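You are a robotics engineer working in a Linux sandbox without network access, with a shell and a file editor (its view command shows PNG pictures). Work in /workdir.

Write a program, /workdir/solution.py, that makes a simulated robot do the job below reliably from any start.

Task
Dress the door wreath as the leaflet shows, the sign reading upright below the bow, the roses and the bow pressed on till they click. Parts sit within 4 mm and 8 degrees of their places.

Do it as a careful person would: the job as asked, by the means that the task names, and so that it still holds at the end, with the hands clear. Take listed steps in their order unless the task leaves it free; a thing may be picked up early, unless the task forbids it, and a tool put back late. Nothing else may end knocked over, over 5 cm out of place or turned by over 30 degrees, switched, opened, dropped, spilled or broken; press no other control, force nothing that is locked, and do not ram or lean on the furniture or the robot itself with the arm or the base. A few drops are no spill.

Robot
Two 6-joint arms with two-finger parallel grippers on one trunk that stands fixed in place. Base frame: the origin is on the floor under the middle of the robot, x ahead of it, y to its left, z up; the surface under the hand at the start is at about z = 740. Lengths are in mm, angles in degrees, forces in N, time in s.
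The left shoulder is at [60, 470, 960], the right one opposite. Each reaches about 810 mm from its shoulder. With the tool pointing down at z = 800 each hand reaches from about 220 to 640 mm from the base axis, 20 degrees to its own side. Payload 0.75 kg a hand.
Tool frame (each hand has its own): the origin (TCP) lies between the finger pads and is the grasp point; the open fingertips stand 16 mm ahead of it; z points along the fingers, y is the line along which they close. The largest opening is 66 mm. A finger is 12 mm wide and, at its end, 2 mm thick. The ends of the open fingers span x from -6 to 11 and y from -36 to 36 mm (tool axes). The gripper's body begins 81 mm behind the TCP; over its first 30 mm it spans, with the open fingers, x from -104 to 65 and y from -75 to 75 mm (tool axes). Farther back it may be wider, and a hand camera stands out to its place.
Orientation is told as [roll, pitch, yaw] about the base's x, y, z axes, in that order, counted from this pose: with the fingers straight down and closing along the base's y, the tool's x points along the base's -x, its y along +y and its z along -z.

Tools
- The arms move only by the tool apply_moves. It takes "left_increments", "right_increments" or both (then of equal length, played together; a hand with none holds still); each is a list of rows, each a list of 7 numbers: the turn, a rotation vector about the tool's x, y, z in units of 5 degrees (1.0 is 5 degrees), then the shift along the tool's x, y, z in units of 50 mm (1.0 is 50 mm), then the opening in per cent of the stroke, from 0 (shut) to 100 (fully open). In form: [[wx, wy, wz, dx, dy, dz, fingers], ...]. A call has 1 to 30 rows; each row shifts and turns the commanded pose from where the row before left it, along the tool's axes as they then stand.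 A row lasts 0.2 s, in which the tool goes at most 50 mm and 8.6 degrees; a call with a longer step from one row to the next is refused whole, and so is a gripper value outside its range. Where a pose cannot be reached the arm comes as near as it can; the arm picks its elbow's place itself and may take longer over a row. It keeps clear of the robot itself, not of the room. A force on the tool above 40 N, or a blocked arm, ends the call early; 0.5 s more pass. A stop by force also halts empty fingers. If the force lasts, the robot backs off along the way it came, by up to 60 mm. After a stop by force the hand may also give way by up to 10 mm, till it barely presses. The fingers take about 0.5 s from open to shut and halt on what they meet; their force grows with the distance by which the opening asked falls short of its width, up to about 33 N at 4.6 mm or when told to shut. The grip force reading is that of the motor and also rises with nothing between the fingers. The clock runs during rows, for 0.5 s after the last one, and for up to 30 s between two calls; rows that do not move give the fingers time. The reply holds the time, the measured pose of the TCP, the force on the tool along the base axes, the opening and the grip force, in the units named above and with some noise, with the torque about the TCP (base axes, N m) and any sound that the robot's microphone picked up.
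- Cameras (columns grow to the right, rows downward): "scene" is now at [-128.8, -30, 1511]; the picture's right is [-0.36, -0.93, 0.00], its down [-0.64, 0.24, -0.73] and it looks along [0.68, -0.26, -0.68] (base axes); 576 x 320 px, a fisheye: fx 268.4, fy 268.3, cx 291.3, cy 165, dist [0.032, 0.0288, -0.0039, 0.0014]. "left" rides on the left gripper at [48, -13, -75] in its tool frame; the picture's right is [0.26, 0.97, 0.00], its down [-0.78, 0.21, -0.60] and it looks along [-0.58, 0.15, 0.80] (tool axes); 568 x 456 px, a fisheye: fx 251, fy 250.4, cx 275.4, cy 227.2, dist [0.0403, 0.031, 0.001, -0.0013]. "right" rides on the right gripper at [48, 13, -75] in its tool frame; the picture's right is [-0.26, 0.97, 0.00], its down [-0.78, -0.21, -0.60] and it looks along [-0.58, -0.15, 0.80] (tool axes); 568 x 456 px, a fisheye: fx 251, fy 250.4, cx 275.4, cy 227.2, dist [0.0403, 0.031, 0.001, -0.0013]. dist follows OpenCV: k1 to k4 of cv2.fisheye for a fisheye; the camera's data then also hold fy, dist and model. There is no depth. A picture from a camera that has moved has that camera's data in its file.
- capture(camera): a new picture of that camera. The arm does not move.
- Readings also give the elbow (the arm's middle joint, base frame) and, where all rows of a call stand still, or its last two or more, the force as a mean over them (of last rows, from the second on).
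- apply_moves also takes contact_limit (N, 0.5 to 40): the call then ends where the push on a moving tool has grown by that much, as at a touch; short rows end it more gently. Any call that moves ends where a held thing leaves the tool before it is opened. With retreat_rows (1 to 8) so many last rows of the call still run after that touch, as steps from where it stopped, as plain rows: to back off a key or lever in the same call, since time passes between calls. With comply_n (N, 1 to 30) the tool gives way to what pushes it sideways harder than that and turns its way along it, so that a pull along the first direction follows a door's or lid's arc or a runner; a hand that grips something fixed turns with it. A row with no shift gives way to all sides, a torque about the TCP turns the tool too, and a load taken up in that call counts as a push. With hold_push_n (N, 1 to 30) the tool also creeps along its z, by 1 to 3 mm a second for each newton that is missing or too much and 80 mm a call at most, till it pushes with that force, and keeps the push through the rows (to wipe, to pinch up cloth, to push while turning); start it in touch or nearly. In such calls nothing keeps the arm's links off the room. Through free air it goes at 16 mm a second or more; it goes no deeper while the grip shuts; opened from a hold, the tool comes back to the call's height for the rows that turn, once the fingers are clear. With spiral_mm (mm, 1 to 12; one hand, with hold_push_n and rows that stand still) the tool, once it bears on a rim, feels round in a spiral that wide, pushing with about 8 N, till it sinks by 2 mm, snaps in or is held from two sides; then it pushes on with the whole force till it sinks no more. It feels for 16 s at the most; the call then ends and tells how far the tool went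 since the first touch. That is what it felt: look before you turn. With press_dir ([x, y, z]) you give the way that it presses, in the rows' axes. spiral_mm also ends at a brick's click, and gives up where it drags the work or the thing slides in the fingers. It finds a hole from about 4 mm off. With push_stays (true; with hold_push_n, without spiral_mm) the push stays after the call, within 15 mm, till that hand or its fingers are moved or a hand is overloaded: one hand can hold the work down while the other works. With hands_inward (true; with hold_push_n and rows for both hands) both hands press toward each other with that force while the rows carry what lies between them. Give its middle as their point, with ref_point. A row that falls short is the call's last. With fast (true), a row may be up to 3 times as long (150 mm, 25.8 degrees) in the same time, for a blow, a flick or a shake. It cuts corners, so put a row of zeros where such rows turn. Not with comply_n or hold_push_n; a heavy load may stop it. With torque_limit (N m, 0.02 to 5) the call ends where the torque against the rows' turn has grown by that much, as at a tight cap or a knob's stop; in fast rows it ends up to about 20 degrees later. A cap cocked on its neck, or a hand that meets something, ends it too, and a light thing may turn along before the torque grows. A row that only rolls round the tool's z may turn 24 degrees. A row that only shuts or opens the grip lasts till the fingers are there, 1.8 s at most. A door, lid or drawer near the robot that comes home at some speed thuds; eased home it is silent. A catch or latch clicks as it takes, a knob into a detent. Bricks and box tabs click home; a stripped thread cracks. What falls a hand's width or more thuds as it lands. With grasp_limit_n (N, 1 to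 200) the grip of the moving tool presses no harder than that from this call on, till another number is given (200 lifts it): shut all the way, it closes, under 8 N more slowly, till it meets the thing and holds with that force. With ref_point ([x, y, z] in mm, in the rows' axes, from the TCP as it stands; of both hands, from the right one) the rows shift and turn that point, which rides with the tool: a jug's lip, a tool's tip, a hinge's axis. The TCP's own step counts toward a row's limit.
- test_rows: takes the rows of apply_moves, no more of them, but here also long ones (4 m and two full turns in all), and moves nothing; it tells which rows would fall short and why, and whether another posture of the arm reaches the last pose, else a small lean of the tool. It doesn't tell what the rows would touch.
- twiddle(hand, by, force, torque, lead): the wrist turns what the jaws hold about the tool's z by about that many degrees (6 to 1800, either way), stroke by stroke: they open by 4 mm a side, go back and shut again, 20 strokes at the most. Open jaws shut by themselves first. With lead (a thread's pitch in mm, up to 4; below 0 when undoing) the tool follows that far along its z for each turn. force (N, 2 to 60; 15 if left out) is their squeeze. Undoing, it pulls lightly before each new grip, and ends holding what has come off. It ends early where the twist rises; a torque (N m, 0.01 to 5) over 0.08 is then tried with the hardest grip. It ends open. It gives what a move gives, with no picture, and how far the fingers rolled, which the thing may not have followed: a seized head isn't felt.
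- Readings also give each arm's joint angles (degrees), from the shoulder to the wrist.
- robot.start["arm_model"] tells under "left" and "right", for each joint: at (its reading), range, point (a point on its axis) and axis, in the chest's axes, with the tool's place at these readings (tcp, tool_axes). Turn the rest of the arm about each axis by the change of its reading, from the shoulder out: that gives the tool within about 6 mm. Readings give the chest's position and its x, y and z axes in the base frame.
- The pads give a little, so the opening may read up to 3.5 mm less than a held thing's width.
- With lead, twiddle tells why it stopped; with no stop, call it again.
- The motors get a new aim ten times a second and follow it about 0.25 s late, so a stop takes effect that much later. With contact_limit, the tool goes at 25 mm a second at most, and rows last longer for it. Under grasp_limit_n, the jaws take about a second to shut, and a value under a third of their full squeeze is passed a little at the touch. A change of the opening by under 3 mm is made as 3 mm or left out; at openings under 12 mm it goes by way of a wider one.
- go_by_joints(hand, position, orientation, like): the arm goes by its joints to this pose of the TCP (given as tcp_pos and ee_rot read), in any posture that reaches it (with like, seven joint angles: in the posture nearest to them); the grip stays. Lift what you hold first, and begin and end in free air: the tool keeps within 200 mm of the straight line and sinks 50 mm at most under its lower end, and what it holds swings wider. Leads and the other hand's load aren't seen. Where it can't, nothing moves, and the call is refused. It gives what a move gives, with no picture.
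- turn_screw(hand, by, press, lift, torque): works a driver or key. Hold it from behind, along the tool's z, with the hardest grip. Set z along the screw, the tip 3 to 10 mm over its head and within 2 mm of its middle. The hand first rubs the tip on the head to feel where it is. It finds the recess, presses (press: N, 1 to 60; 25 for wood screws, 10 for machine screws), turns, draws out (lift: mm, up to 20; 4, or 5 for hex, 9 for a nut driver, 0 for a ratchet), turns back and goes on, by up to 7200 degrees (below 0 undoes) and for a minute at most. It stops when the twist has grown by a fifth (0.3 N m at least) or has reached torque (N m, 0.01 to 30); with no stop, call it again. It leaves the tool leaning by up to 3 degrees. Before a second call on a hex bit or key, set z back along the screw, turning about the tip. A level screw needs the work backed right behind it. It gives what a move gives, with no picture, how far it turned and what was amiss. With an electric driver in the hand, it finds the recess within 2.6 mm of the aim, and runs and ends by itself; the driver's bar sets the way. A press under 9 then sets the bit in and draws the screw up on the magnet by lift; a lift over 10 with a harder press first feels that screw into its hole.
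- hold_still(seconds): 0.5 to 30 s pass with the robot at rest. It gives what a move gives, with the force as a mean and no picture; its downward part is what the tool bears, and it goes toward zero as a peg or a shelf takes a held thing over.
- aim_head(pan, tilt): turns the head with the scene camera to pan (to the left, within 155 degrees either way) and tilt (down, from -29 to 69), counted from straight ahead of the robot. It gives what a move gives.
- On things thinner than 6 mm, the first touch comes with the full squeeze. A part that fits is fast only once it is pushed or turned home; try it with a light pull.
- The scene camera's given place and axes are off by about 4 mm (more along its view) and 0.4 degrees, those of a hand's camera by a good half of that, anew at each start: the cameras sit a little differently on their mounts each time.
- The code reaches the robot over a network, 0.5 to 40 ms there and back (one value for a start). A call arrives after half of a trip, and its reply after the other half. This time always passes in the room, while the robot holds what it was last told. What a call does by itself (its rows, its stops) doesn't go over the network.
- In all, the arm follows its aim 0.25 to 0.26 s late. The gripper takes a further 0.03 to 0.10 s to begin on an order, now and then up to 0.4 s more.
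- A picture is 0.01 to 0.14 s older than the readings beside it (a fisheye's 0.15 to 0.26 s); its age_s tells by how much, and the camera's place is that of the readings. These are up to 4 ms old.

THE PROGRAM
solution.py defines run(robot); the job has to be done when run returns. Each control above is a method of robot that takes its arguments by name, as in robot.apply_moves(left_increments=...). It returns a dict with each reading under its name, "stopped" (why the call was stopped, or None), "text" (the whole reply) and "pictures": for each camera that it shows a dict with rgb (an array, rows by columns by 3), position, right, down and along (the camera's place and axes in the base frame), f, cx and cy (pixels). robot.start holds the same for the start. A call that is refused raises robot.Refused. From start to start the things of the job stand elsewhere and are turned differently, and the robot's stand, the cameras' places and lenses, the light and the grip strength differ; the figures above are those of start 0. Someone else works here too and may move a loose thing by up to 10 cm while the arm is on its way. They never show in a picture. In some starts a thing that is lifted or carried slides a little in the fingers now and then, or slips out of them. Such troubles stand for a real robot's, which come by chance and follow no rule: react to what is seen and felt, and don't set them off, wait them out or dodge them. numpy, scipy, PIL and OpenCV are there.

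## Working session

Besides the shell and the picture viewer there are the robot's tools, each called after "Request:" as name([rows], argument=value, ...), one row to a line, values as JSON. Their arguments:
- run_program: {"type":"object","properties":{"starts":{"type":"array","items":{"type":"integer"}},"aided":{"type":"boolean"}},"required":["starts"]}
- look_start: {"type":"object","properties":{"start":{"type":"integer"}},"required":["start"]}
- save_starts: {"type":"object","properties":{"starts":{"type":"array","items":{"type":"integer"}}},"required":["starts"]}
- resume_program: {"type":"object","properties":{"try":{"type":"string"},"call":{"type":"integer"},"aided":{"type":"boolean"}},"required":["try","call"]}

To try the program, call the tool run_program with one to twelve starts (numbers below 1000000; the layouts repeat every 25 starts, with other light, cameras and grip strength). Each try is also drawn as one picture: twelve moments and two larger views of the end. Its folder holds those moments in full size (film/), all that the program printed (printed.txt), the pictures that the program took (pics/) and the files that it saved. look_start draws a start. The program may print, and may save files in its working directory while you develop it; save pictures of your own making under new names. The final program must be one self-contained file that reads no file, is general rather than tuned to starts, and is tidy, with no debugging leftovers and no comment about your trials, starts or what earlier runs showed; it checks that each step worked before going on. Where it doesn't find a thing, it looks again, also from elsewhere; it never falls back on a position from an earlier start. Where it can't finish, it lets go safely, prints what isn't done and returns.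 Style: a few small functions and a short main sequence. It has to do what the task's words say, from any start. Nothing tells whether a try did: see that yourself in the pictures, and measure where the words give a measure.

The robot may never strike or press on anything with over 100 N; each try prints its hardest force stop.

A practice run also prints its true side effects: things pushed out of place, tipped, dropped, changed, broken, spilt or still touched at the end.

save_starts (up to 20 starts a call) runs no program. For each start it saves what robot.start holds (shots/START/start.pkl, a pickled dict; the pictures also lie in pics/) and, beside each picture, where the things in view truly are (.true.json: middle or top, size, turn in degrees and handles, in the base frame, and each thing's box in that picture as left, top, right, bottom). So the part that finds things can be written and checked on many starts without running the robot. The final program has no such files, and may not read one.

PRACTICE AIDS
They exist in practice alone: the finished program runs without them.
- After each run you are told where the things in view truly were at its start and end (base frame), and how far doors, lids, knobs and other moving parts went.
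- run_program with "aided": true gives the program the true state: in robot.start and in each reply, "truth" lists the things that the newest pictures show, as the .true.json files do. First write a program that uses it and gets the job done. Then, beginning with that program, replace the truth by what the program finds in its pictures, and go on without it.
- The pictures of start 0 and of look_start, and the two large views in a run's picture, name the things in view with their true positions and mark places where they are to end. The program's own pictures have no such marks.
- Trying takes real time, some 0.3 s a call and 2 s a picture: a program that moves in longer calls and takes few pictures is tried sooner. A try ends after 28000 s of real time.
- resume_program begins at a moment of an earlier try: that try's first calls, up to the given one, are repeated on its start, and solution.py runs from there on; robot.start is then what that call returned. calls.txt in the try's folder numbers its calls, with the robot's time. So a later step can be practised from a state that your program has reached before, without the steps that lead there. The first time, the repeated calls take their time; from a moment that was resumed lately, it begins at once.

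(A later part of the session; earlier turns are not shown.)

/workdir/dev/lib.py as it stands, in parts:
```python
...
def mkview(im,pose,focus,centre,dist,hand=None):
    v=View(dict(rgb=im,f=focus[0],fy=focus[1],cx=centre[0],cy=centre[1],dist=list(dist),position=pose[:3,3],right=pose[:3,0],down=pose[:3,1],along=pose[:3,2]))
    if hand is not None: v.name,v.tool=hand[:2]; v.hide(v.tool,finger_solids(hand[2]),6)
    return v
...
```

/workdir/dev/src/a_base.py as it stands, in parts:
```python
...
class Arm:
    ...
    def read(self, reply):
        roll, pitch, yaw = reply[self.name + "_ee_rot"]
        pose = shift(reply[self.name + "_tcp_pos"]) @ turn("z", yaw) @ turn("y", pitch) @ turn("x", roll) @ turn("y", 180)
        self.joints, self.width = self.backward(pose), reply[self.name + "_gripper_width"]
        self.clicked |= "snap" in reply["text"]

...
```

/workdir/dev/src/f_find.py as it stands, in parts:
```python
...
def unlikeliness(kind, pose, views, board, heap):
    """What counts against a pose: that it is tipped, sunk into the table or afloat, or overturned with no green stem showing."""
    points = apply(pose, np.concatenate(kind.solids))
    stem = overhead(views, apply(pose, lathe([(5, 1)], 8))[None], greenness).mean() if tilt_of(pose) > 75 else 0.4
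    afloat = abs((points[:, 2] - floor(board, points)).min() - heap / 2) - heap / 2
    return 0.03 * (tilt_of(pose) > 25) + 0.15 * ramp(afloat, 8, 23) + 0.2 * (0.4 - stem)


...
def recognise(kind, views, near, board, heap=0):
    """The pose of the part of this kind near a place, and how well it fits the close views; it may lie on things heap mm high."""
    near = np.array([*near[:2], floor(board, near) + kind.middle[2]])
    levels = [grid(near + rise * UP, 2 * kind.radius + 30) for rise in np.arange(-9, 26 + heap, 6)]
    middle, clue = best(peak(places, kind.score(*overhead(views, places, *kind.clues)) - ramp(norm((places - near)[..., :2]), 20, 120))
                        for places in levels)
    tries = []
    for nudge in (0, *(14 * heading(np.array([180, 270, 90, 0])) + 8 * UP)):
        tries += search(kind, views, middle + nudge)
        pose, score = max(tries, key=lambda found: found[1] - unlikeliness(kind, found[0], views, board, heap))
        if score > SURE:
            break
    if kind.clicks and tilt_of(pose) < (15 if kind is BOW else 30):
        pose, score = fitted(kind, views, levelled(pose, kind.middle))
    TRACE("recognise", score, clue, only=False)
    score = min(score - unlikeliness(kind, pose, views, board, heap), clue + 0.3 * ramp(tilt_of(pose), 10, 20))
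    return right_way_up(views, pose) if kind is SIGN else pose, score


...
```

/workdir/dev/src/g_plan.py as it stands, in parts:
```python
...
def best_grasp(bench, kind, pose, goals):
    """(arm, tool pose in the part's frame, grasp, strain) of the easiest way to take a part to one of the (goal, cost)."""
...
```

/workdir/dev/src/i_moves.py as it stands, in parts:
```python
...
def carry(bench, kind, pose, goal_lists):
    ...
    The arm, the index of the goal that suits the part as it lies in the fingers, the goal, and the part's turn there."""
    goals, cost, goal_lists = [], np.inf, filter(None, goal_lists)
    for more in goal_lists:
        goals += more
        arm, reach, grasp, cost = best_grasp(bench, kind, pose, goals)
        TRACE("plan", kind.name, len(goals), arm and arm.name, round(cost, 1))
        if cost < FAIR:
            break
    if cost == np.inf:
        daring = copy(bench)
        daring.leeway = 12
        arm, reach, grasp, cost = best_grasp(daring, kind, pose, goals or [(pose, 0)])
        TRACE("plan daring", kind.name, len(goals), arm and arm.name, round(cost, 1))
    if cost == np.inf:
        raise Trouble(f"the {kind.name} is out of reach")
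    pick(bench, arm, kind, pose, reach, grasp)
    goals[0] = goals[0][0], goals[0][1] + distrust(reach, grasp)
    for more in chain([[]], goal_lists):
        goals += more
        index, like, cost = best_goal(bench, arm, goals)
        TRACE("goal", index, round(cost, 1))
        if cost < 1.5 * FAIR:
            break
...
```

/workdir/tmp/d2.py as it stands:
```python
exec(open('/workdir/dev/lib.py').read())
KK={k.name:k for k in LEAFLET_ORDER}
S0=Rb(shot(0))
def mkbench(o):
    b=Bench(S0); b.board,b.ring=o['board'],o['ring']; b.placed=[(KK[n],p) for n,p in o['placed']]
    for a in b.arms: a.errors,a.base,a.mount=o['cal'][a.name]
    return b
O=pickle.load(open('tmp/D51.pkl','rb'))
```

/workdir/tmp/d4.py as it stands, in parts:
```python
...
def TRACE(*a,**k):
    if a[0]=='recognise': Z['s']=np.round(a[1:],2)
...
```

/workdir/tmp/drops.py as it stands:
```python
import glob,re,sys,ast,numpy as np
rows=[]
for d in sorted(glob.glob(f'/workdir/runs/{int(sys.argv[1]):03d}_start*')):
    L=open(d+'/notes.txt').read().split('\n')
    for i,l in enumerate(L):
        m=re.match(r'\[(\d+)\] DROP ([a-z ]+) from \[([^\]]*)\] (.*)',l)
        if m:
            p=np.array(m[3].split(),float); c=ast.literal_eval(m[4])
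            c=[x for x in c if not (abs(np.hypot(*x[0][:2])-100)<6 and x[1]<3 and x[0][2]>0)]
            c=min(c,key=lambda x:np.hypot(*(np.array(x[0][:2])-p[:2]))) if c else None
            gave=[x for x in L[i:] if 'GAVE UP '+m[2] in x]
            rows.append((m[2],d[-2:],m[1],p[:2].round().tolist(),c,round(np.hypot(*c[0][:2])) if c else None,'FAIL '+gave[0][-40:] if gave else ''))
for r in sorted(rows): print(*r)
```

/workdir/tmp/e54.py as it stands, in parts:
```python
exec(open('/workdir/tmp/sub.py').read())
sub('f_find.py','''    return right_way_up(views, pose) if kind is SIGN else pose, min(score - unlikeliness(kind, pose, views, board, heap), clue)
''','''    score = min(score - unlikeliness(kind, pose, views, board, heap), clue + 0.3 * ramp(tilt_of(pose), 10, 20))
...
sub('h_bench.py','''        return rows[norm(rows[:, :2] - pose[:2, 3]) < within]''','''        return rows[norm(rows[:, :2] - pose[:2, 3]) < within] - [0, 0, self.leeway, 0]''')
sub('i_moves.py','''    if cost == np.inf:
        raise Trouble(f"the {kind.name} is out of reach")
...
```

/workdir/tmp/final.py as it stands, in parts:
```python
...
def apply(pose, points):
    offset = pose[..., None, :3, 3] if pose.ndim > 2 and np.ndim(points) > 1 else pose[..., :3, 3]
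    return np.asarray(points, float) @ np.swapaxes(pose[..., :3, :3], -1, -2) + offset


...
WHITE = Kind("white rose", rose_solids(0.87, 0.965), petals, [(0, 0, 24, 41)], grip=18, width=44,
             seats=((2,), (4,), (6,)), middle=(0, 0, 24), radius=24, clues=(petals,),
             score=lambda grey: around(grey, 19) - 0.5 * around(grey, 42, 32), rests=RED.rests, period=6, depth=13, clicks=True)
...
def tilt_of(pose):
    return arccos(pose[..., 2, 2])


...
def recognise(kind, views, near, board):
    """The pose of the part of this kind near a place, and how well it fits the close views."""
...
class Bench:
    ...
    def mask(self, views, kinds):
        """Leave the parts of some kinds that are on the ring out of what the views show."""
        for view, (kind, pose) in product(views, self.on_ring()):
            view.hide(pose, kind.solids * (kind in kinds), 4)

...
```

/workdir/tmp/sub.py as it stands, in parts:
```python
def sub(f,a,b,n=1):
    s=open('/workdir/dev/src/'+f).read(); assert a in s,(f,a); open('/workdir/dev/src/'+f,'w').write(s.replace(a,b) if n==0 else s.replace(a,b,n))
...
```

```bash
cd /workdir; cat dev/src/g_plan.py dev/src/d_kinds.py; cat tmp/d4.py tmp/d5.py; cat dev/drops.py
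```

```text
# ---------------------------------------------------------------- planning

SPINS, TILTS, HOVER = np.arange(0, 360, 6), np.arange(-140, 141, 5), 32
EASY, FAIR, HARD = 3, 8, 16  # bounds of strain
ON_ITS_SIDE = turn("y", [78, 86])  # as far as one grasp can right a rose that lies on its face
ON_AN_EDGE = (*ON_ITS_SIDE, *turn("x", [75, -75, 83, -83]), turn("y", -70))  # from these the bow falls toward its stem


def grasps(kind):
    """Tool poses in a part's frame, by the direction and the amount of the hand's lean."""
    points = np.c_[5 + 0.12 * np.clip(TILTS, -45, 45) * (not kind.depth), 0 * TILTS, 16 - kind.depth + 0 * TILTS]
    return leaning(kind.pinch * UP, SPINS[:, None], TILTS) @ shift(-points)


def hovering(tool):
    """A tool pose raised within the plane between the fingers, so that they pass a part on both sides."""
    way = UP - tool[..., 2:3, 1] * tool[..., :3, 1]
    return shift(HOVER * way / way[..., 2:]) @ tool


def opening(kind):
    return min(kind.width + (14 if kind.grip < 10 else 20), 66)


def hand_points(width):
    """Points that outline the fingers, the camera and the gripper's body."""
    rim = [(x, y, z) for x in (-104, -60, -20, 20, 65) for y in range(-75, 76, 25) for z in (-81, -111)
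           if abs(y) == 75 or x in (-104, 65) or z == -81]
    return np.concatenate(finger_solids(width, 4)[:2] + [box((24, 34), (-width / 2 - 23, width / 2 + 23), (-54,)), rim])


def strain(bench, arm, kind, poses, obstacles):
    """How awkward each tool pose is; infinite where it is out of reach or the hand would hit something."""
    margin, down = np.zeros(poses.shape[:-2]), poses[..., 2, 2] < -0.5
    margin[down] = np.minimum(arm.margin(poses[down]), arm.margin(hovering(poses[down])) + 3)
    cost, near = np.full(margin.shape, np.inf), margin > 0.5
    points, q = apply(poses[near], hand_points(opening(kind))), arm.solve(poses[near])
    gap = np.full(len(points), 30.0)
    for x, y, radius, top in obstacles:
        gap = np.minimum(gap, np.maximum(np.hypot(points[..., 0] - x, points[..., 1] - y) - radius, points[..., 2] - top).min(1))
    low = (points[..., 2] - floor(bench.board, points)).min(1)
    x, y, z = np.moveaxis(apply(inverse(bench.board), points), -1, 0)
    beyond = np.maximum(np.minimum(x - 190 - z / 3, 330 - abs(y)), np.minimum(y - 430, 70 - z)).max(1, initial=0)
    tried = sum(4 * (norm((poses[near] - pose)[:, :3, 3]) < 40) * (norm((poses[near] - pose)[:, :3, :3].reshape(-1, 9)) < 0.6)
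                for pose in bench.failed)
    cost[near] = (tried + 4 * np.exp(-margin[near] / 8) + 8 * np.exp(-margin[near] / 1.5) + np.exp(-(q[:, 4] - 12) / 12)
                  + (q[:, 3] / 110) ** 2 + (q[:, 5] / 160) ** 2 + np.minimum(beyond / 15, 3)
                  + np.where((gap > -1) & (low > -1), 6 * np.exp(-gap / 4) + 2 * np.exp(-low / 3), np.inf))
    return cost


def table(bench, arm, kind, pose):
    """Strain of every grasp of a part at a pose."""
    cost, allowed = np.full((len(SPINS), len(TILTS)), np.inf), np.isin(SPINS, kind.spins)
    cost[allowed] = strain(bench, arm, kind, pose @ grasps(kind)[allowed], bench.obstacles(kind, pose))
    return cost + ((TILTS - 30) / 70) ** 2


def onward(bench, arm, kind, goal):
    """Strain of every grasp at a goal, with the part in whichever of its like turns is easiest."""
    cost = table(bench, arm, kind, goal)
    return np.min([np.roll(cost, angle // 6, 0) for angle in range(0, 360, kind.period)], 0)


def plays(bench, kind, pose):
    """(pose, cost) of the ways in which the fingers may come at a part: askew where it gives, higher where it lies flat."""
    pose = levelled(pose) if tilt_of(pose) < 7 else pose
    pose = lifted(pose, max(0, floor(bench.board, pose[:3, 3]) + 1 + 1.2 * kind.depth - apply(pose, kind.pinch * UP)[2]))
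    angles = range(-kind.play, kind.play + 1, 10)
    return [(pose @ shift((kind.grip - max(a, 0) / 7) * UP, [0, a, b]) @ shift(-kind.grip * UP), (a * a + b * b) / 150)
            for a in angles for b in angles]


def distrust(reach, grasp):
    """Extra strain of taking a part straight to its seat where the fingers came at it much askew."""
    return HARD * (norm(rotvec(inverse(reach) @ grasp)) > 16)


def best_grasp(bench, kind, pose, goals):
    """(arm, tool pose in the part's frame, grasp, strain) of the easiest way to take a part to one of the (goal, cost)."""
    options = [(None, None, None, np.inf)]
    for arm, offset in product(bench.arms, kind.offsets):
        hold = shift([0, offset, 0])
        takings = [(inverse(pose) @ aim, table(bench, arm, kind, aim @ hold) + extra) for aim, extra in plays(bench, kind, pose)]
        if min(cost.min() for _, cost in takings) < np.inf:
            first, *others = [onward(bench, arm, kind, goal @ hold) + extra for goal, extra in goals]
            for askew, cost in takings:
                cost += np.min([first + distrust(askew, np.eye(4)), *others], 0)
                grasp = hold @ grasps(kind).reshape(-1, 4, 4)[cost.argmin()]
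                options.append((arm, askew @ grasp, grasp, cost.min() + abs(offset) / 15))
    return min(options, key=lambda option: option[-1])


def best_goal(bench, arm, goals):
    """(index, turn about its axis, strain) of the goal that is easiest for the part as it lies in the fingers."""
    turns = turn("z", np.arange(0, 360, arm.load.period))
    costs = np.array([strain(bench, arm, arm.load, goal @ turns @ inverse(arm.held), bench.obstacles(arm.load, goal)) + extra
                      for goal, extra in goals])
    index, like = np.unravel_index(costs.argmin(), costs.shape)
    return index, turns[like], costs.min()


def resting_places(bench, kind, attitude, near, count, keep_off=()):
    """Poses on free patches of the board near a place, for a part in an attitude and turned in various ways."""
    places = grid([20, 0, 0], BOARD_HALF - kind.radius // 2 - [40, 20], 15).reshape(-1, 3)
    places, centre, poses = apply(bench.board, places), bench.ring[:3, 3] - (DISC - BOARD) * UP, []
    places = np.array([*places[norm(places - centre) > 100]] + [centre] * (kind is ROSETTE))
    obstacles = np.array([*bench.obstacles(kind, attitude, np.inf), *keep_off, *bench.blocked])
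    lowest = apply(attitude, np.concatenate(kind.solids))[:, 2].min()
    centred = shift(-middle_of(kind, attitude) * [1, 1, 0] - lowest * UP) @ attitude
    for turned in turn("z", np.arange(0, 360 if tilt_of(attitude) > 10 else kind.period, 30)) @ centred:
        room = np.min([gaps(places + [x, y, 0], obstacles) - radius for x, y, radius, _ in cylinders([(kind, turned)])], 0)
        cost = np.where(room > 8, norm(places - near) - 3 * np.minimum(room, 30), np.inf)
        for _ in range(count):
            if np.isfinite(cost.min()):
                poses.append(shift(places[cost.argmin()]) @ turned)
                cost[norm(places - places[cost.argmin()]) < 80] = np.inf
    return poses


def stopovers(bench, kind, attitude, pose, seat):
    """(resting place, cost of going on from there to a seat), near the middle and near the part's present pose."""
    bringing = [onward(bench, arm, kind, seat) for arm in bench.arms]
    nears = np.array([330, seat[1, 3] / 3, BOARD]), pose[:3, 3] * [0.8, 1, 1]
    return [(place, 2 + min(HARD, *((table(bench, arm, kind, place) + cost).min() for arm, cost in zip(bench.arms, bringing))))
            for near in nears for place in resting_places(bench, kind, attitude, near, 3)]


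# ------------------------------------------------------------------- parts
# A part's frame lies at the foot of its hole, with x toward the top of the wreath.

PEGS = 100 * heading(45 * np.arange(8))
PEG_NAMES = ("top", "top left", "left", "bottom left", "bottom", "bottom right", "right", "top right")


def peg_solids():
    return [lathe([(3.2, 0), (3.2, 10)], 12), lathe([(2.1, 10), (2.1, 17), (1.1, 20)], 12), lathe([(9.2, 0), (9.2, -1.2)])]


def rose_solids(wide, high):
    bloom = lathe([(9.3, 10), (18.3, 13.9), (23.5, 21.8), (26.2, 32), (25.4, 39), (14.9, 42.2)])
    return [bloom * [wide, wide, high], lathe([(6.5, 0), (6.5, 10)], 12)]


def rosette_solids():
    half = np.array([(7, 3, 2.4), (14, 9, 4.5), (22, 12.4, 6.3), (30, 12.3, 6.8), (38, 8.3, 5.6), (44.7, 0, 3.4)])
    return [apply(turn("z", 72 * k - 90), np.r_[half, half * [1, -1, 1]]) for k in range(5)] + [lathe([(8, 0), (8, 10)], 16)]


def bow_solids():
    angle = np.arange(12) * np.pi / 6
    out, up = np.sin(angle / 2), np.sin(angle)
    half = [np.concatenate([apply(turn("z", swing), np.c_[length * out, side * (5 + 3.5 * out), 18.3 + height * up])
                            for side in (-1, 1)]) for swing, length, height in ((73, 40.4, 7), (102.2, 34.6, 8.1))]
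    half.append(np.array([(-5, 0, 18.6), (-4, 7, 18.6), (-37, 25, 9.7), (-44, 10, 10.3)]))
    return half + [solid * [1, -1, 1] for solid in half] + [lathe([(4, 17), (6.5, 22), (4, 28)], 8), lathe([(6.5, 0), (6.5, 14)], 12)]


def loop_solids():
    return [lathe([(7.8, 0), (7.8, 10.4)], 16), box((6, 26), (-3.6, 3.6), (0, 3)), lathe([(23.6, 0.2), (23.6, 2.2)], 32) + [47, 0, 0]]


def wire_score(lines):
    """How clearly a circle of wire shows in the third worst of its eight sectors."""
    places, sectors = grid([0, 0, 0], 39), []
    for angle in range(0, 360, 45):
        inner, wire, outer = (mean_over(lines, (abs(wrap(bearing(places) - angle)) <= 22.5) & (abs(norm(places) - radius) <= half))
                              for radius, half in ((10, 5), (22.5, 3), (34, 4)))
        sectors.append(wire - np.maximum(inner, outer))
    return 2 * np.sort(sectors, 0)[2]


def plate_score(novel, grey, crimson):
    plate = novel + grey
    shape = np.max([oblong(plate, (21, 114), yaw) - oblong(plate, (39, 132), yaw) for yaw in range(0, 180, 6)], 0)
    return 2 * shape * ramp(around(crimson, 21), 0, 0.12)


def rests(*tilts):
    """Ways to lie: for each tilt, given as (degrees, toward, step of yaw, period of yaw), a stack of all its yaws."""
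    return [turn("z", np.arange(0, period, step) + toward) @ turn("y", tilt) @ turn("z", -toward) for tilt, toward, step, period in tilts]


@dataclass(eq=False)
class Kind:
    """What the parts of one sort have in common."""
    name: str
    solids: list  # its shape, as convex point sets
    feature: callable  # what tells it from its background
    bulk: list  # (x, y, radius, top) of upright cylinders that hold it
    grip: float  # height at which the finger tips hold it
    width: float  # its width there
    seats: tuple = ()  # the pegs that each part goes on
    middle: tuple = (0, 0, 0)  # the point at which it is spotted
    radius: float = 0  # about how far it reaches from there
    clues: tuple = ()  # features whose overhead images go into score
    score: callable = None
    rests: tuple = ()  # orientations in which it may lie
    period: int = 360  # degrees after which it looks the same
    spins: tuple = tuple(range(0, 360, 6))  # directions in which the hand may lean over it
    play: int = 0  # degrees by which closing fingers may straighten it
    offsets: tuple = (0,)  # places along its y at which it may be held
    depth: float = 0  # how far behind the finger tips the pads bear on it
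    clicks: bool = False

    @property
    def pinch(self):
        return self.grip + self.depth


ROSETTE = Kind("leaf rosette", rosette_solids(), greenness, [(0, 0, 42, 6), (0, 0, 8, 10)], grip=5.5, width=15,
               seats=((5,), (7,), (3,), (1,)), middle=(0, 0, 5), radius=42, clues=(greenness,),
               score=lambda green: around(green, 36), period=72,
               rests=rests((0, 0, 12, 72), (28, 0, 24, 360), (28, 36, 24, 360)))
SIGN = Kind("sign", [box((-20, 20), (-112, 112), (0.8, 4.5))], greyness, [(0, y, 23, 5) for y in range(-96, 97, 32)],
            grip=-5, width=39, seats=((2, 6),), middle=(0, 0, 4), radius=110, clues=(novelty, greyness, ink),
            score=plate_score, rests=rests((0, 0, 6, 180), (18, 90, 8, 360)), spins=(90, 270), offsets=range(-80, 81, 20))
LOOP = Kind("hanging loop", loop_solids(), brass, [(0, 0, 8, 10), (47, 0, 25, 3)], grip=4.5, width=15,
            seats=((0,),), middle=(47, 0, 2), radius=30, clues=(wiry,), score=wire_score,
            rests=rests((0, 0, 15, 360), *((28, toward, 20, 360) for toward in (0, 90, 180, 270))),
            spins=tuple(6 * round(22.5 * flat / 6) for flat in range(16)))
RED = Kind("red rose", rose_solids(1, 1), redness, [(0, 0, 27, 43)], grip=19, width=51,
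           seats=((1,), (3,), (7,), (5,)), middle=(0, 0, 25), radius=27, clues=(redness,), score=lambda red: around(red, 21),
           rests=rests((0, 0, 1, 1), *((tilt, 0, 30, 360) for tilt in (56, 90, 130)), (180, 0, 1, 1)),
           period=6, depth=13, clicks=True)
WHITE = Kind("white rose", rose_solids(0.87, 0.965), petals, [(0, 0, 24, 41)], grip=18, width=44,
             seats=((2,), (4,), (6,)), middle=(0, 0, 24), radius=24, clues=(petals,),
             score=lambda grey: around(grey, 19) - 0.5 * around(grey, 42, 32), rests=RED.rests, period=6, depth=13, clicks=True)
BOW = Kind("bow", bow_solids(), goldness, [(0, 22, 23, 27), (0, -22, 23, 27), (-22, 0, 28, 22)], grip=19.5, width=14,
           seats=((0,),), middle=(-6, 0, 16), radius=42, clues=(ribbon,), score=lambda gold: 1.25 * around(gold, 27),
           rests=rests((0, 0, 20, 360), (42, 0, 15, 360), (30, 105, 20, 360), (30, -105, 20, 360), (180, 0, 20, 360)),
           spins=(90, 270), play=30, clicks=True)
PEG = Kind("peg", peg_solids(), whiteness, [], grip=12.5, width=4.5)
VINE = Kind("vine", [], None, [], grip=-17, width=46, spins=(90, 270))
LEAF = Kind("leaf", [], None, [], grip=1, width=24, spins=(0, 180))
WIRE = Kind("wire", [], None, [], grip=-4, width=5, spins=(90, 270))
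LEAFLET_ORDER = (ROSETTE, SIGN, LOOP, RED, WHITE, BOW)


def other_hold(frame, **hold):
    """The bow as a kind that is held elsewhere than at its knot, and the frame of that hold."""
    return replace(BOW, solids=[apply(inverse(frame), solid) for solid in BOW.solids], middle=apply(inverse(frame), BOW.middle),
                   play=0, **hold), frame


STEM, STEM_FRAME = other_hold(shift(14 * UP) @ turn("x", 180), grip=6, width=13, spins=Kind.spins)
LOBES = dict(other_hold(shift([0, 29 * side, 18.3]) @ turn("x", -90 * side) @ turn("z", 90), bulk=[(0, 0, 43, -58)],
                        grip=-5, depth=5, width=15) for side in (-1, 1))


def seat_on_ring(kind, pegs):
    return shift(PEGS[list(pegs)].mean(0) + 11.5 * kind.clicks * UP)


def handles(kind, pose, pinned):
    """(kind, pose) of the places by which a part on its peg can be turned."""
    if kind is ROSETTE:
        return [(LEAF, pose @ turn("z", angle - 90) @ shift([30, 0, 0])) for angle in range(0, 360, 72)]
    if kind is LOOP and pinned:
        return [(WIRE, pose @ shift([47, 0, -1]) @ turn("z", angle) @ shift([22.5, 0, 0])) for angle in (-90, -75, -60, 60, 75, 90)]
    return [(kind, pose)]


def middle_of(kind, pose):
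    return apply(pose, kind.middle)


def cylinders(parts):
    """(x, y, radius, top) of upright cylinders that hold these (kind, pose)."""
    rows = [[*apply(pose, (x, y, top / 2))[:2], radius, apply(pose, lathe([(0, 0), (0, top), (radius, top / 2)]) + [x, y, 0])[:, 2].max()]
            for kind, pose in parts for x, y, radius, top in kind.bulk]
    return np.reshape(rows, (-1, 4))


def gaps(places, obstacles):
    """Level distance from each place to the nearest cylinder."""
    return (norm(places[..., None, :2] - obstacles[:, :2]) - obstacles[:, 2]).min(-1, initial=np.inf)


exec(open('tmp/d2.py').read())
ims=[];lab=[];Z={}
def TRACE(*a,**k):
    if a[0]=='recognise': Z['s']=np.round(a[1:],2)
for o in O:
    r=norm((o['t']['centre']-o['ring'][:3,3])[:2]); k=KK[o['kind']]
    if o['kind'] in sys.argv[1] and r<190:
        V=[mkview(*p) for p in o['V']]; b=mkbench(o); b.mask(V,[k])
        Q,s=recognise(k,V,o['at']+(heading(yaw_of(b.ring))*42 if k is LOOP else 0),b.board,40)
        pts=apply(Q,np.concatenate(k.solids)); e=(pts.min(0)+pts.max(0))/2-o['t']['centre']
        print(o['st'],k.name,'old',o['score'],'new',round(s,2),Z['s'],'err',e.round(),'tilt',round(tilt_of(Q)),o['t']['tilt'],'BAD' if norm(e)>12 or abs(tilt_of(Q)-o['t']['tilt'])>12 else '',flush=True)
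        ims.append(crop(V[-1],o['t']['centre'],125 if k is SIGN else 65,[apply(Q,s) for s in k.solids],200)); lab.append(f"{o['st']} {s:.2f}")
        pickle.dump(Q,open(f'tmp/Q_{o["st"]}_{k.name[:3]}.pkl','wb'))
sheet(ims,8,sys.argv[2],1,lab)
exec(open('tmp/d2.py').read())
for o in O:
    r=norm((o['t']['centre']-o['ring'][:3,3])[:2]); k=KK[o['kind']]
    if o['kind'] in sys.argv[1] and r<170:
        b=mkbench(o); Q=pickle.load(open(f'tmp/Q_{o["st"]}_{k.name[:3]}.pkl','rb')); out=[]
        for b.leeway in (0,6,12,18):
            c=[(table(b,a,k,aim)+e) for a in b.arms for aim,e in plays(b,k,Q)]; i=np.argmin([x.min() for x in c]); out.append(round(float(c[i].min()),1))
        print(o['st'],k.name,'tilt',round(tilt_of(Q)),out,flush=True)


# ---- practice: let parts go on the way
KEEP['limit']=3200
_approach=approach; DROP={'done':set(),'rng':None}
def approach(bench, arm, local):
    k=arm.load
    if DROP['rng'] is None: DROP['rng']=np.random.default_rng(int(abs(bench.arms[0].errors[0])*1e6)); DROP['at']={q:DROP['rng'].integers(1,len(q.seats)+1) for q in LEAFLET_ORDER}
    if k in DROPKINDS and k not in DROP['done'] and bench.missing(k)==DROP['at'][k] and norm((arm.tool()-bench.ring@local)[:2,3])>60:
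        DROP['done'].add(k); rng=DROP['rng']
        qs=np.linspace(arm.solve(arm.raised(arm.tool())),arm.solve(arm.raised(bench.ring@local)),21)
        over=[q for q in qs if norm((arm.tool(q)-bench.ring)[:2,3])<150]
        pool=over if rng.random()<.75 and over else qs[3:]
        arm.travel(arm.raised(arm.tool(pool[rng.integers(len(pool))]),SAFE-10))
        arm.fingers(min(arm.width+12,66)); arm.fingers(0)
        bench.robot.hold_still(seconds=1); bench.robot.capture(camera='scene')
        c=[t for t in STATE['truth'] if KN.get(t['name']) is k]; p=arm.tool()[:3,3]
        say('DROP',k.name,'from',apply(inverse(bench.ring),p),[(apply(inverse(bench.ring),np.array(t['centre'],float)).round().tolist(),t['tilt']) for t in c])
        raise Trouble(f"dropped the {k.name}")
    return _approach(bench,arm,local)
def dress(bench, amiss):
    turn_ring(bench); draw_ring(bench, (330, 0))
    for kind in (*LEAFLET_ORDER, LOOP, ROSETTE):
        for pegs in kind.seats:
            if amiss[kind,pegs] in (None,"not put on"):
                amiss[kind, pegs] = mount(bench, kind, pegs)
                if amiss[kind,pegs]: say('GAVE UP',kind.name,pegs,amiss[kind,pegs])
DROPKINDS=LEAFLET_ORDER
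```

```bash
cd /workdir; cat dev/src/a_base.py; cat tmp/f3.py
```

```text
"""Dress the door wreath: find each part with the hand cameras and set it on its peg, in the leaflet's order."""
from contextlib import suppress
from copy import copy
from dataclasses import dataclass, replace
from functools import partial
from itertools import chain, product

import cv2
import numpy as np
from scipy.optimize import least_squares
from scipy.spatial.transform import Rotation

TABLE, BOARD, DISC, PEG_TOP, SAFE = 740.0, 749.0, 775.0, 796.0, 895.0
UP = np.array([0.0, 0.0, 1.0])


class Trouble(Exception):
    """A step that did not work out."""


# ---------------------------------------------------------------- geometry
# Poses are 4x4 matrices in mm; most of these helpers also take stacks of them.

def turn(axis, degrees):
    """Pose that turns about the x, y or z axis."""
    c, s = np.cos(np.radians(degrees)), np.sin(np.radians(degrees))
    i, j = {"x": (1, 2), "y": (2, 0), "z": (0, 1)}[axis]
    pose = np.zeros(np.shape(c) + (4, 4)) + np.eye(4)
    pose[..., i, i], pose[..., i, j], pose[..., j, i], pose[..., j, j] = c, -s, s, c
    return pose


def shift(vector, rotvec=None):
    """Pose from a position and an optional rotation vector in degrees."""
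    pose = np.zeros(np.shape(vector)[:-1] + (4, 4)) + np.eye(4)
    pose[..., :3, 3] = vector
    if rotvec is not None:
        pose[:3, :3] = cv2.Rodrigues(np.radians(np.asarray(rotvec, float)))[0]
    return pose


def lifted(pose, height):
    return shift(height * UP) @ pose


def apply(pose, points):
    offset = pose[..., None, :3, 3] if pose.ndim > 2 and np.ndim(points) > 1 else pose[..., :3, 3]
    return np.asarray(points, float) @ np.swapaxes(pose[..., :3, :3], -1, -2) + offset


def inverse(pose):
    return np.linalg.inv(pose)


def rotvec(pose):
    return Rotation.from_matrix(pose[:3, :3]).as_rotvec(degrees=True)


def norm(vector):
    return np.sqrt(np.einsum("...i,...i", vector, vector))


def ramp(value, low, high):
    return np.clip((value - low) / (high - low), 0, 1)


def arccos(value):
    return np.degrees(np.arccos(np.clip(value, -1, 1)))


def wrap(degrees, period=360):
    return (degrees + period / 2) % period - period / 2


def bearing(vector):
    return np.degrees(np.arctan2(vector[..., 1], vector[..., 0]))


def heading(degrees):
    return turn("z", degrees)[..., :3, 0]


def leaning(position, azimuth, tilt):
    """Tool pose with the fingers leaning from straight down toward an azimuth."""
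    return shift(position) @ turn("z", azimuth) @ turn("y", 180 - tilt)


def lathe(profile, sides=24):
    """Points of a solid of revolution given as (radius, height) pairs."""
    return np.concatenate([radius * heading(np.arange(sides) * 360 / sides) + height * UP for radius, height in profile])


def box(xs, ys, zs):
    return np.array([(x, y, z) for x in xs for y in ys for z in zs], float)


# -------------------------------------------------------------------- arms

UPPER_ARM, KINK = np.hypot(60, 300), np.degrees(np.arctan2(60, 300))
LOW = np.array([-170, -100, 24, -170, 12, -172])
HIGH = np.array([170, 69, 170, 170, 122, 172])
SLACK = np.array([0.09, 0.82, 0.3, 0.05, 0.05, 0.05])  # degrees by which friction holds a joint back
DROOP = np.array([0.0, -0.7, 0.1, 0.0, -0.2, 0.0])  # degrees by which a joint is led against gravity
STIFFNESS = np.array([1, 4.5, 3.8, np.inf, 1.5, np.inf])  # N m per degree


class Arm:
    """One arm: kinematics with calibrated errors, and moves that make up for joint friction."""

    def __init__(self, robot, name):
        self.robot, self.name = robot, name
        self.side = 1 if name == "right" else -1
        self.shoulder = np.array([60.0, -470.0 * self.side, 960.0])
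        self.errors, self.base = np.zeros(15), np.eye(4)
        self.way, self.opening, self.clicked = np.zeros(6), 100.0, False
        self.load, self.origin, self.glances = None, None, []  # the kind of part held, where it lay, the latest views of it
        self.grasped, self.held = None, None  # its pose in the tool's frame: when it was taken, and as it is seen now
        self.read(robot.start)
        self.sent = self.forward(self.joints)
        self.mount = inverse(self.sent) @ camera_pose(robot.start["pictures"][name])

    def forward(self, q):
        pose = shift(self.shoulder) @ turn("z", self.side * q[0]) @ turn("y", q[1]) @ shift([60, 0, 300])
        pose = pose @ turn("y", q[2]) @ shift([0, 0, 300]) @ turn("z", self.side * q[3])
        return pose @ turn("y", q[4]) @ turn("z", self.side * q[5]) @ shift([0, 0, 200])

    def backward(self, pose):
        """Joint angles of a pose; the elbow comes out straight where it is too far away."""
        wrist = pose[..., :3, 3] - 200 * pose[..., :3, 2] - self.shoulder
        span, azimuth = np.minimum(norm(wrist), UPPER_ARM + 300), bearing(wrist)
        elbow = arccos((span ** 2 - UPPER_ARM ** 2 - 300 ** 2) / (600 * UPPER_ARM)) + KINK
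        lift = arccos((span ** 2 + UPPER_ARM ** 2 - 300 ** 2) / (2 * span * UPPER_ARM))
        lean = arccos(wrist[..., 2] / norm(wrist)) - lift - KINK
        hand = turn("y", -lean - elbow) @ turn("z", -azimuth) @ pose
        roll, pitch, spin = bearing(hand[..., 2]), arccos(hand[..., 2, 2]), bearing(hand[..., 2, :2] * [-1, 1])
        return np.stack([self.side * azimuth, lean, elbow, self.side * roll, pitch, self.side * spin], -1)

    def offsets(self, q, errors):
        """True minus read joint angles: encoder offsets and sag under gravity."""
        upper, fore, hand = (np.sin(np.radians(q[..., links].sum(-1) + kink))
                             for links, kink in (([1], KINK), ([1, 2], 0), ([1, 2, 4], 0)))
        sag = np.stack([upper + 0.6 * fore - 1.3, fore - 1, hand], -1) * errors[12:]
        return errors[:6] + sag @ np.eye(6)[[1, 2, 4]]

    def tool(self, q=None, errors=None):
        """True tool pose at read joint angles."""
        q, errors = self.joints if q is None else q, self.errors if errors is None else errors
        return self.base @ self.forward(q + self.offsets(q, errors))

    def eye(self, q, errors):
        """True pose of the hand camera at read joint angles."""
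        return self.tool(q, errors) @ shift(errors[6:9]) @ self.mount @ shift([0, 0, 0], errors[9:12])

    def solve(self, pose):
        """Joint readings at which the tool truly has this pose."""
        q = self.backward(inverse(self.base) @ pose)
        return q - self.offsets(q, self.errors)

    def margin(self, pose):
        """Degrees left to the nearest joint limit, or as good as that to the trunk; below zero the pose is out of reach."""
        q, (x, y, _) = self.solve(pose), np.moveaxis(apply(pose, (0, 0, -200)), -1, 0)
        return np.minimum(np.minimum(q - LOW, HIGH - q).min(-1), (x - 180 - 55 * ramp(abs(y), 250, 130)) / 4)

    def read(self, reply):
        roll, pitch, yaw = reply[self.name + "_ee_rot"]
        pose = shift(reply[self.name + "_tcp_pos"]) @ turn("z", yaw) @ turn("y", pitch) @ turn("x", roll) @ turn("y", 180)
        self.joints, self.width = self.backward(pose), reply[self.name + "_gripper_width"]
        self.clicked |= "snap" in reply["text"]

    def send(self, commands, pace=40.0, rest=0, **options):
        """Play commanded joint angles at no more than pace mm a row, then some rows at rest."""
        rows = []
        for command in commands:
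            last = self.backward(self.sent)
            poses = [self.forward(q) for q in np.linspace(last, command, 5)]
            steps = [inverse(a) @ b for a, b in zip(poses, poses[1:])]
            length = 4 * max(max(norm(step[:3, 3]) / (pace if rows else 45), norm(rotvec(step)) / 7.5) for step in steps)
            for q in np.linspace(last, command, int(length) + 2)[1:]:
                step, self.sent = inverse(self.sent) @ self.forward(q), self.forward(q)
                rows.append([*(rotvec(step) / 5).tolist(), *(step[:3, 3] / 50).tolist(), self.opening])
        rows += [[0, 0, 0, 0, 0, 0, self.opening]] * rest
        for first in range(0, len(rows), 30):
            try:
                reply = self.robot.apply_moves(**{self.name + "_increments": rows[first:first + 30]}, **options)
            except self.robot.Refused as refusal:
                reply = {**self.robot.hold_still(seconds=0.5), "stopped": str(refusal)}
            self.read(reply)
            if reply["stopped"] or "out of reach" in reply["text"]:
                self.sent, self.way = self.forward(self.joints + DROOP), np.zeros(6)
                raise Trouble(f"the {self.name} arm stopped short: {reply['stopped'] or 'out of reach'}")

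    def follow(self, path, pace=40.0, free=True):
        """Go through joint angles, leading each joint by its friction."""
        path, commands = [self.joints, *path], []
        for here, there in zip(path, path[1:]):
            self.way = np.where(abs(there - here) > 0.04, np.sign(there - here), self.way)
            commands += [q + DROOP + SLACK * self.way for q in ([there] if commands else [here, there])]
        self.send(commands, pace)
        if free:
            self.sent = self.forward(commands[-1] + 0.8 * (self.joints - path[-1]))

    def line(self, pose, pace=15.0, free=True):
        """Go to a pose on a straight line; free tells that nothing is touched on the way."""
        start = self.tool()
        step = inverse(start) @ pose
        count = int(max(norm(step[:3, 3]) / 15, norm(rotvec(step)) / 5)) + 1
        shares = np.arange(1, count + 1) / count
        self.follow([self.solve(start @ shift(step[:3, 3] * f, rotvec(step) * f)) for f in shares], pace, free)

    def settle(self, pose, point, within=0.8, height=2.0):
        """Correct until a point of the tool is where the pose puts it, within so much on the level and in height.

        Where corrections pile up in vain, the hand touches something, and they are taken back."""
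        total = miss = np.zeros(3)
        for count in range(8):
            before, miss = miss, apply(self.tool(), point) - apply(pose, point)
            TRACE("settle", count, miss, only=norm(miss) > 5)
            if norm(miss / [within, within, height]) < 1:
                return
            total = miss + total * (norm(miss) > 0.6 * norm(before))
            if norm(total) > 18:
                TRACE("ease", count, miss, total)
                self.sent, self.way = shift(-0.6 * total) @ self.sent, np.zeros(6)
                self.send([self.joints + DROOP])
                if norm(miss) > 4.5:
                    raise Trouble(f"something is in the way of the {self.name} hand")
                return
            self.follow([self.solve(pose)], 5)

    def press(self, pose, force):
        """Lead the joints beyond a pose by what it takes to push straight down with a force."""
        q = self.solve(pose)
        levers = np.array([self.forward(q + step)[2, 3] - self.forward(q)[2, 3] for step in np.eye(6) * np.degrees(1e-3)])
        self.send([q + DROOP + SLACK * self.way - force * levers / STIFFNESS], rest=1)

    def seek(self):
        """Sink with a light push; on a peg's tip, feel round till the hole is found."""
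        with suppress(Trouble):
            self.send([], rest=3, hold_push_n=5, spiral_mm=4, press_dir=(-self.tool()[2, :3]).tolist())
        self.sent, self.way = self.forward(self.joints + DROOP), np.zeros(6)

    def holds(self):
        return self.load is not None and self.width > self.load.width / 2

    def raised(self, pose, height=SAFE):
        """The pose at a height that clears the table, drawn in where the arm is too short for it."""
        pose = lifted(pose, max(0, height - pose[2, 3]))
        inward = heading(bearing(self.shoulder - pose[:3, 3]))
        while self.solve(pose)[2] < LOW[2] + 1:
            pose = shift(inward * 3) @ pose
        return pose

    def travel(self, pose):
        """Go to a pose by way of the free air above the table."""
        if self.tool()[2, 3] < SAFE - 10:
            self.line(self.raised(self.tool()), 25)
        path = np.linspace(self.joints, self.solve(self.raised(pose)), 9)[1:]
        self.follow([self.solve(self.raised(self.tool(q), SAFE - 10)) for q in path])
        if pose[2, 3] < SAFE:
            self.line(pose, 25)

    def home(self):
        azimuth = -12 * self.side
        pose = leaning(self.shoulder + 380 * heading(azimuth) + 20 * UP, azimuth, 0)
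        if norm(self.tool()[:3, 3] - pose[:3, 3]) > 20:
            self.travel(pose)

    def fingers(self, width, **options):
        self.opening = float(np.clip(width / 0.66, 0, 100))
        self.send([], rest=1, **options)
        self.send([], rest=2, **options)

    def look(self):
        """A picture from the hand's camera; it also tells how a load now lies in the fingers."""
        self.send([], rest=1)
        picture = self.robot.capture(camera=self.name)["pictures"][self.name]
        view = View(picture, self)
        if self.load:
            if not self.holds():
                raise Trouble(f"the {self.load.name} has slipped out of the fingers")
            glance = View(picture, self, tips=4)
            glance.pose = inverse(glance.tool) @ glance.pose
            self.glances = self.glances[-2:] + [glance]
            self.held = in_hand(self.glances, self.load, self.grasped)
            view.hide(view.tool @ self.held, self.load.solids, 4)
        return view


exec(open('/workdir/dev/lib.py').read())
if len(sys.argv)>2: exec(open(sys.argv[2]).read())
ims=[]; lab=[]; rng=np.random.default_rng(0)
for nm in sys.argv[1].split(','):
  r=[]
  for n,t,V in pickle.load(open(f'tmp/C_{nm}.pkl','rb')):
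    k=KN[t['name']]; V=[mkview(*p) for p in V]
    P=tpose(t); near=apply(P,k.middle) if t['tilt']<5 else np.array(t['centre'],float); near=near+rng.normal(0,7,3); near[2]=BOARD+k.middle[2]-2
    t0=time.time(); Q,s=recognise(k,V,near,tboard(int(n.split("_")[1]))); dt=time.time()-t0
    e=Q[:3,3]-P[:3,3]; dy=wrap(yaw_of(Q)-yaw_of(P),{ROSETTE:72,RED:1e-3,WHITE:1e-3,SIGN:180}.get(k,360))
    bad=abs(tilt_of(Q)-t['tilt'])>(6 if t['tilt']>5 else 4) or t['tilt']<5 and (norm(e)>11 or abs(dy)>4)
    r.append((norm(e) if t['tilt']<5 else np.nan,s,dt))
    if bad or t['tilt']>5 or s<.36:
        print(n,k.name,'BAD' if bad else '',t['tilt'],round(tilt_of(Q)),e.round(1),round(dy),round(s,2))
        if bad or s<.36:
          for v in V[:3:2]: ims.append(crop(v,apply(Q,k.middle),125 if k is SIGN else 55,[apply(Q,s) for s in k.solids],220)); lab.append(f'{n} {s:.2f} T{t["tilt"]}')
  r=np.array(r); print(k.name,len(r),'err med/max',np.nanmedian(r[:,0]).round(1),np.nanmax(r[:,0]).round(1),'score min/10%/med',np.percentile(r[:,1],[0,10,50]).round(2),'time',r[:,2].mean().round(1))
if ims: sheet(ims[:48],8,'tmp/a.png',1,lab)
```

```bash
cd /workdir; cat tmp/sub.py; cat > tmp/e.py <<'EOF'
exec(open('tmp/sub.py').read())
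sub('f_find.py','score = min(score - unlikeliness(kind, pose, views, board, heap), clue','score = min(score - max(unlikeliness(kind, pose, views, board, heap), 0), clue')
sub('i_moves.py','''    if cost == np.inf:
        daring = copy(bench)
        daring.leeway = 12
        arm, reach, grasp, cost = best_grasp(daring, kind, pose, goals or [(pose, 0)])
        TRACE("plan daring", kind.name, len(goals), arm and arm.name, round(cost, 1))
''','''    daring = copy(bench)
    while cost == np.inf and daring.leeway < 18:
        daring.leeway += 9
        arm, reach, grasp, cost = best_grasp(daring, kind, pose, goals or [(pose, 0)])
        TRACE("plan daring", kind.name, len(goals), arm and arm.name, round(cost, 1))
''')
EOF
python3 tmp/e.py; (time python3 tmp/f3.py lea,han,sig > tmp/o1.txt 2>&1 &) ; time python3 tmp/d4.py "red rose,white rose" tmp/b.png; cat tmp/o1.txt
```

```text
def sub(f,a,b,n=1):
    s=open('/workdir/dev/src/'+f).read(); assert a in s,(f,a); open('/workdir/dev/src/'+f,'w').write(s.replace(a,b) if n==0 else s.replace(a,b,n))
def between(f,a,b,new):
    s=open('/workdir/dev/src/'+f).read(); i=s.index(a); j=s.index(b,i) if b else len(s); open('/workdir/dev/src/'+f,'w').write(s[:i]+new+s[j:])
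75 red rose old 0.11 new 0.39 [0.44 0.09] err [ 0. -0. -3.] tilt 167 180 BAD
75 white rose old 0.27 new 0.3 [0.3  0.37] err [-4. 95.  7.] tilt 135 160 BAD
76 red rose old 0.44 new 0.48 [0.48 0.65] err [-2. -2. -4.] tilt 109 107 
78 white rose old 0.45 new 0.44 [0.47 0.45] err [-1. -4.  7.] tilt 57 56 
79 white rose old 0.5 new 0.5 [0.53 0.7 ] err [-5. -3.  5.] tilt 50 55 
82 red rose old 0.01 new 0.13 [0.13 0.01] err [ 36. 116.  55.] tilt 129 51 BAD
82 white rose old 0.22 new 0.16 [0.26 0.46] err [-2. -5. 19.] tilt 0 0 BAD
83 red rose old 0.4 new 0.43 [0.43 0.43] err [-3. -3. -5.] tilt 123 117 
83 white rose old 0.24 new 0.27 [0.27 0.24] err [-24.  87.  16.] tilt 87 180 BAD
85 white rose old 0.27 new 0.36 [0.36 0.75] err [-3. -0.  3.] tilt 0 0 
89 red rose old 0.38 new 0.52 [0.52 0.89] err [ 1. -0. -1.] tilt 0 0 
89 white rose old 0.48 new 0.48 [0.48 0.66] err [ 1. -1.  2.] tilt 0 0 
91 red rose old 0.29 new 0.44 [0.47 0.89] err [-0. -4.  7.] tilt 51 50 
91 white rose old 0.14 new 0.29 [0.32 0.68] err [ 1. -2.  7.] tilt 58 12 BAD
93 red rose old 0.28 new 0.37 [0.4  0.27] err [ 5. -4.  4.] tilt 65 108 BAD
93 white rose old 0.26 new 0.34 [0.37 0.43] err [ 5.  3. -0.] tilt 60 56 
96 red rose old 0.37 new 0.48 [0.48 0.37] err [ 4. -1. -3.] tilt 144 147 
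96 white rose old 0.25 new 0.39 [0.42 0.51] err [-5. -6.  4.] tilt 46 46 
real	1m50.291s
user	1m48.369s
sys	0m0.265s
```

```bash
cd /workdir; (time python3 tmp/f3.py red,whi,bow > tmp/o2.txt 2>&1); cat tmp/o1.txt tmp/o2.txt
```

```text
20_16 leaf rosette  0 1 [-0.6 -0.4 -3.7] -1 0.35
20_24 leaf rosette  16 17 [-3.   0.3 12.1] 1 0.53
23_16 leaf rosette BAD 0 0 [  1.  -14.8  -2.7] -2 0.35
leaf rosette 27 err med/max 2.5 15.1 score min/10%/med [0.35 0.47 0.53] time 3.5
hanging loop 30 err med/max 2.2 10.7 score min/10%/med [0.46 0.49 0.52] time 4.1
20_24 sign BAD 0 4 [ 0.6 -0.5  0.7] 0 0.68
sign 16 err med/max 1.4 3.2 score min/10%/med [0.37 0.63 0.69] time 4.8
21_2 red rose  56 54 [ 0.  17.  25.8] 0 0.53
21_5 red rose  54 49 [-1.  16.  24.3] 0 0.57
21_6 red rose  54 56 [-0.3 17.9 27.3] 0 0.54
21_11 red rose  52 51 [17.6  0.4 25.8] 0 0.59
20_13 red rose  53 51 [ 4.  16.1 25.8] 0 0.55
20_22 red rose  59 58 [ 0.3 18.5 31.1] 0 0.52
23_13 red rose  53 53 [-3.9 20.  26.3] 0 0.56
red rose 47 err med/max 2.3 8.7 score min/10%/med [0.52 0.56 0.66] time 2.1
20_22 white rose  61 59 [17.  -7.6 26.1] 0 0.46
white rose 73 err med/max 3.1 8.8 score min/10%/med [0.41 0.45 0.51] time 2.6
21_1 bow  33 32 [ 4.1  3.  29.5] 3 0.45
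20_22 bow  48 52 [-12.7   4.7  19.2] 1 0.32
20_24 bow  48 45 [ 0.5 11.7 13. ] -1 0.42
23_0 bow BAD 0 167 [29.2 36.4 29.4] 116 0.21
bow 36 err med/max 4.7 55.1 score min/10%/med [0.21 0.47 0.53] time 7.5
real	9m33.373s
user	9m23.708s
sys	0m1.433s
```

View /workdir/tmp/b.png

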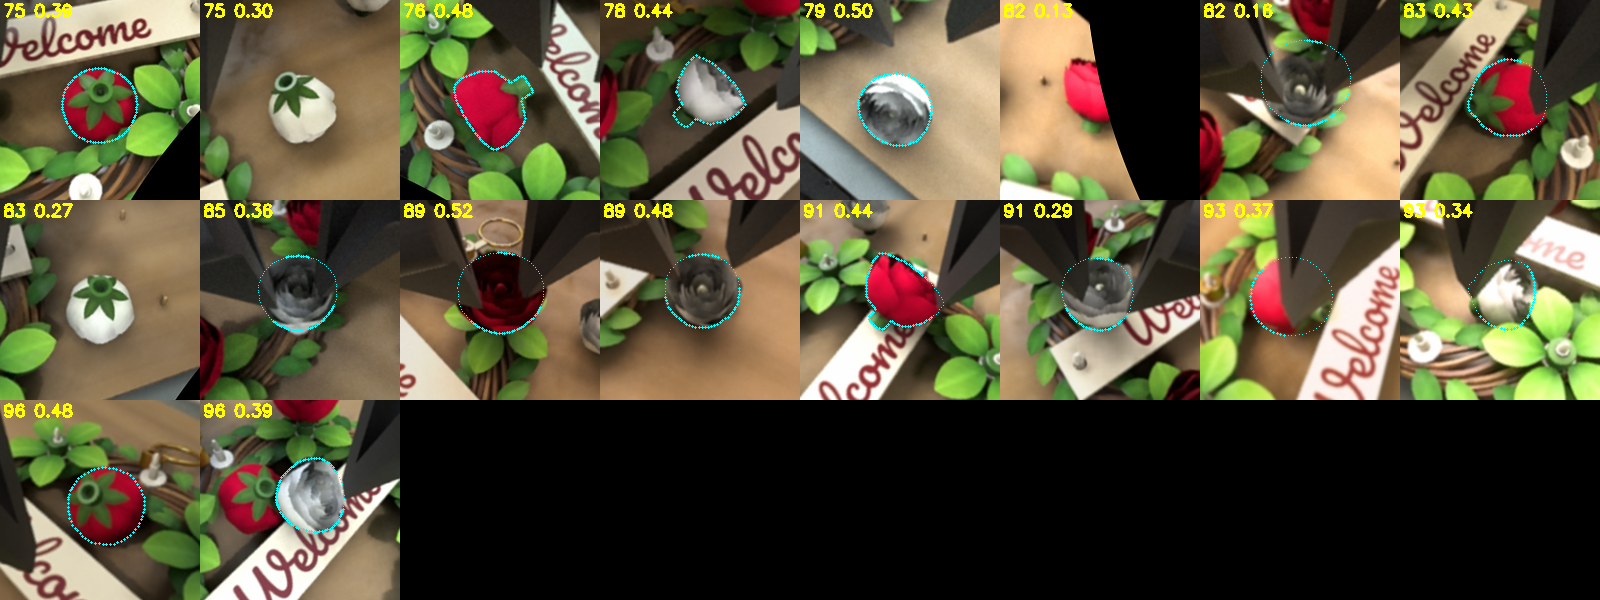

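```bash
cd /workdir; cat > tmp/d6.py <<'EOF'
exec(open('tmp/d2.py').read())
def TRACE(*a,**k): pass
for o in O:
    k=KK[o['kind']]
    if k is WHITE and o['st'] in (75,83,'75','83'):
        V=[mkview(*p) for p in o['V']]; b=mkbench(o); b.mask(V,[k])
        print(o['st'],'guess off',(o['at']-o['t']['centre']).round())
        Q,s=recognise(k,V,o['t']['centre']+np.array([5,5,0]),b.board,40)
        pts=apply(Q,np.concatenate(k.solids)); e=(pts.min(0)+pts.max(0))/2-o['t']['centre']
        print(round(s,2),e.round(),round(tilt_of(Q)),o['t']['tilt'])
EOF
python3 tmp/d6.py; cat dev/lib.py | head -30; cat dev/mk.sh; cat dev/final.py
```

```text
75 guess off [ -5.  62. 121.]
0.54 [-2. -2. -3.] 157 160
83 guess off [-16.  70. 133.]
0.53 [-1.  0. -2.] 174 180
import sys, glob, pickle, time
sys.path.insert(0,'/workdir/dev')
for f in sorted(glob.glob('/workdir/dev/src/[a-w]_*.py')): exec(compile(open(f).read(),f,'exec'))
TRACE=lambda *a,**k:None
from view import sheet
from truths import truth as truth0
np.set_printoptions(precision=2,suppress=True,linewidth=220)
class Rb:
    def __init__(s,start): s.start=start
def shot(n): return pickle.load(open(f'/workdir/shots/{n}/start.pkl','rb'))
def rgb(v): return (np.clip(v.colour,0,1)*255).astype(np.uint8)
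def crop(view,c,half,solids=(),n=300,gamma=1,solids2=()):
    eye=view.pose[:3,3]; d=np.asarray(c,float)-eye; D=norm(d); d/=D
    r=np.cross(d,[0,0,1.]); r/=norm(r); u=np.cross(r,d); a=np.linspace(-half,half,n)
    uv=view.project(c+a[None,:,None]*r-a[:,None,None]*u).astype(np.float32)
    im=cv2.remap(rgb(view),uv,None,cv2.INTER_CUBIC)
    if gamma!=1: im=(255*(im/255.)**gamma).astype(np.uint8)
    for S,col in((solids,(0,255,255)),(solids2,(255,0,255))):
      if len(S):
        P,N,_=outline(view.project,S,3.0); ok=sample(view.clear,view.project(P))[0]>.9; Q=P-eye; Q=Q*(D/(Q@d))[:,None]
        for x,y,o in zip(Q@r,Q@u,ok): cv2.circle(im,(int(round((x+half)/(2*half)*(n-1))),int(round((half-y)/(2*half)*(n-1)))),1 if o else 0,col,-1)
    return im
def mkview(im,pose,focus,centre,dist,hand=None):
    v=View(dict(rgb=im,f=focus[0],fy=focus[1],cx=centre[0],cy=centre[1],dist=list(dist),position=pose[:3,3],right=pose[:3,0],down=pose[:3,1],along=pose[:3,2]))
    if hand is not None: v.name,v.tool=hand[:2]; v.hide(v.tool,finger_solids(hand[2]),6)
    return v
def data(n,tag='020'):
    o=pickle.load(open(f'/workdir/runs/{tag}_start{n}/views.pkl','rb'))
    return dict(scene=mkview(*o['scene'][0]),truth=o['scene'][1],survey=[mkview(*p) for p,_ in o['survey']],close=[(t,[mkview(*p) for p,_ in V],[x for _,x in V]) for t,V in o['close']])
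def runlog(tag): return pickle.load(open(glob.glob(f'/workdir/runs/{tag}')[0]+'/log.pkl','rb'))
#!/bin/bash
cd /workdir; cat dev/src/[a-w]_*.py dev/src/x_log.py "$@" > solution.py; python3 -m py_compile solution.py
import glob,re,sys
s=''.join(open(f).read() for f in sorted(glob.glob('/workdir/dev/src/[a-w]_*.py')))
s=re.sub(r'except Trouble as trouble:\n +TRACE\("TROUBLE", trouble\)\n( +let_go)',r'except Trouble:\n\1',s)
s=re.sub(r'^ *TRACE\(.*\n','',s,flags=re.M)
s=s.replace('for count in range(8):\n            before','for _ in range(8):\n            before')
s=s.rstrip('\n')+'\n'
assert 'TRACE' not in s
open(sys.argv[1] if len(sys.argv)>1 else '/workdir/solution.py','w').write(s)
```

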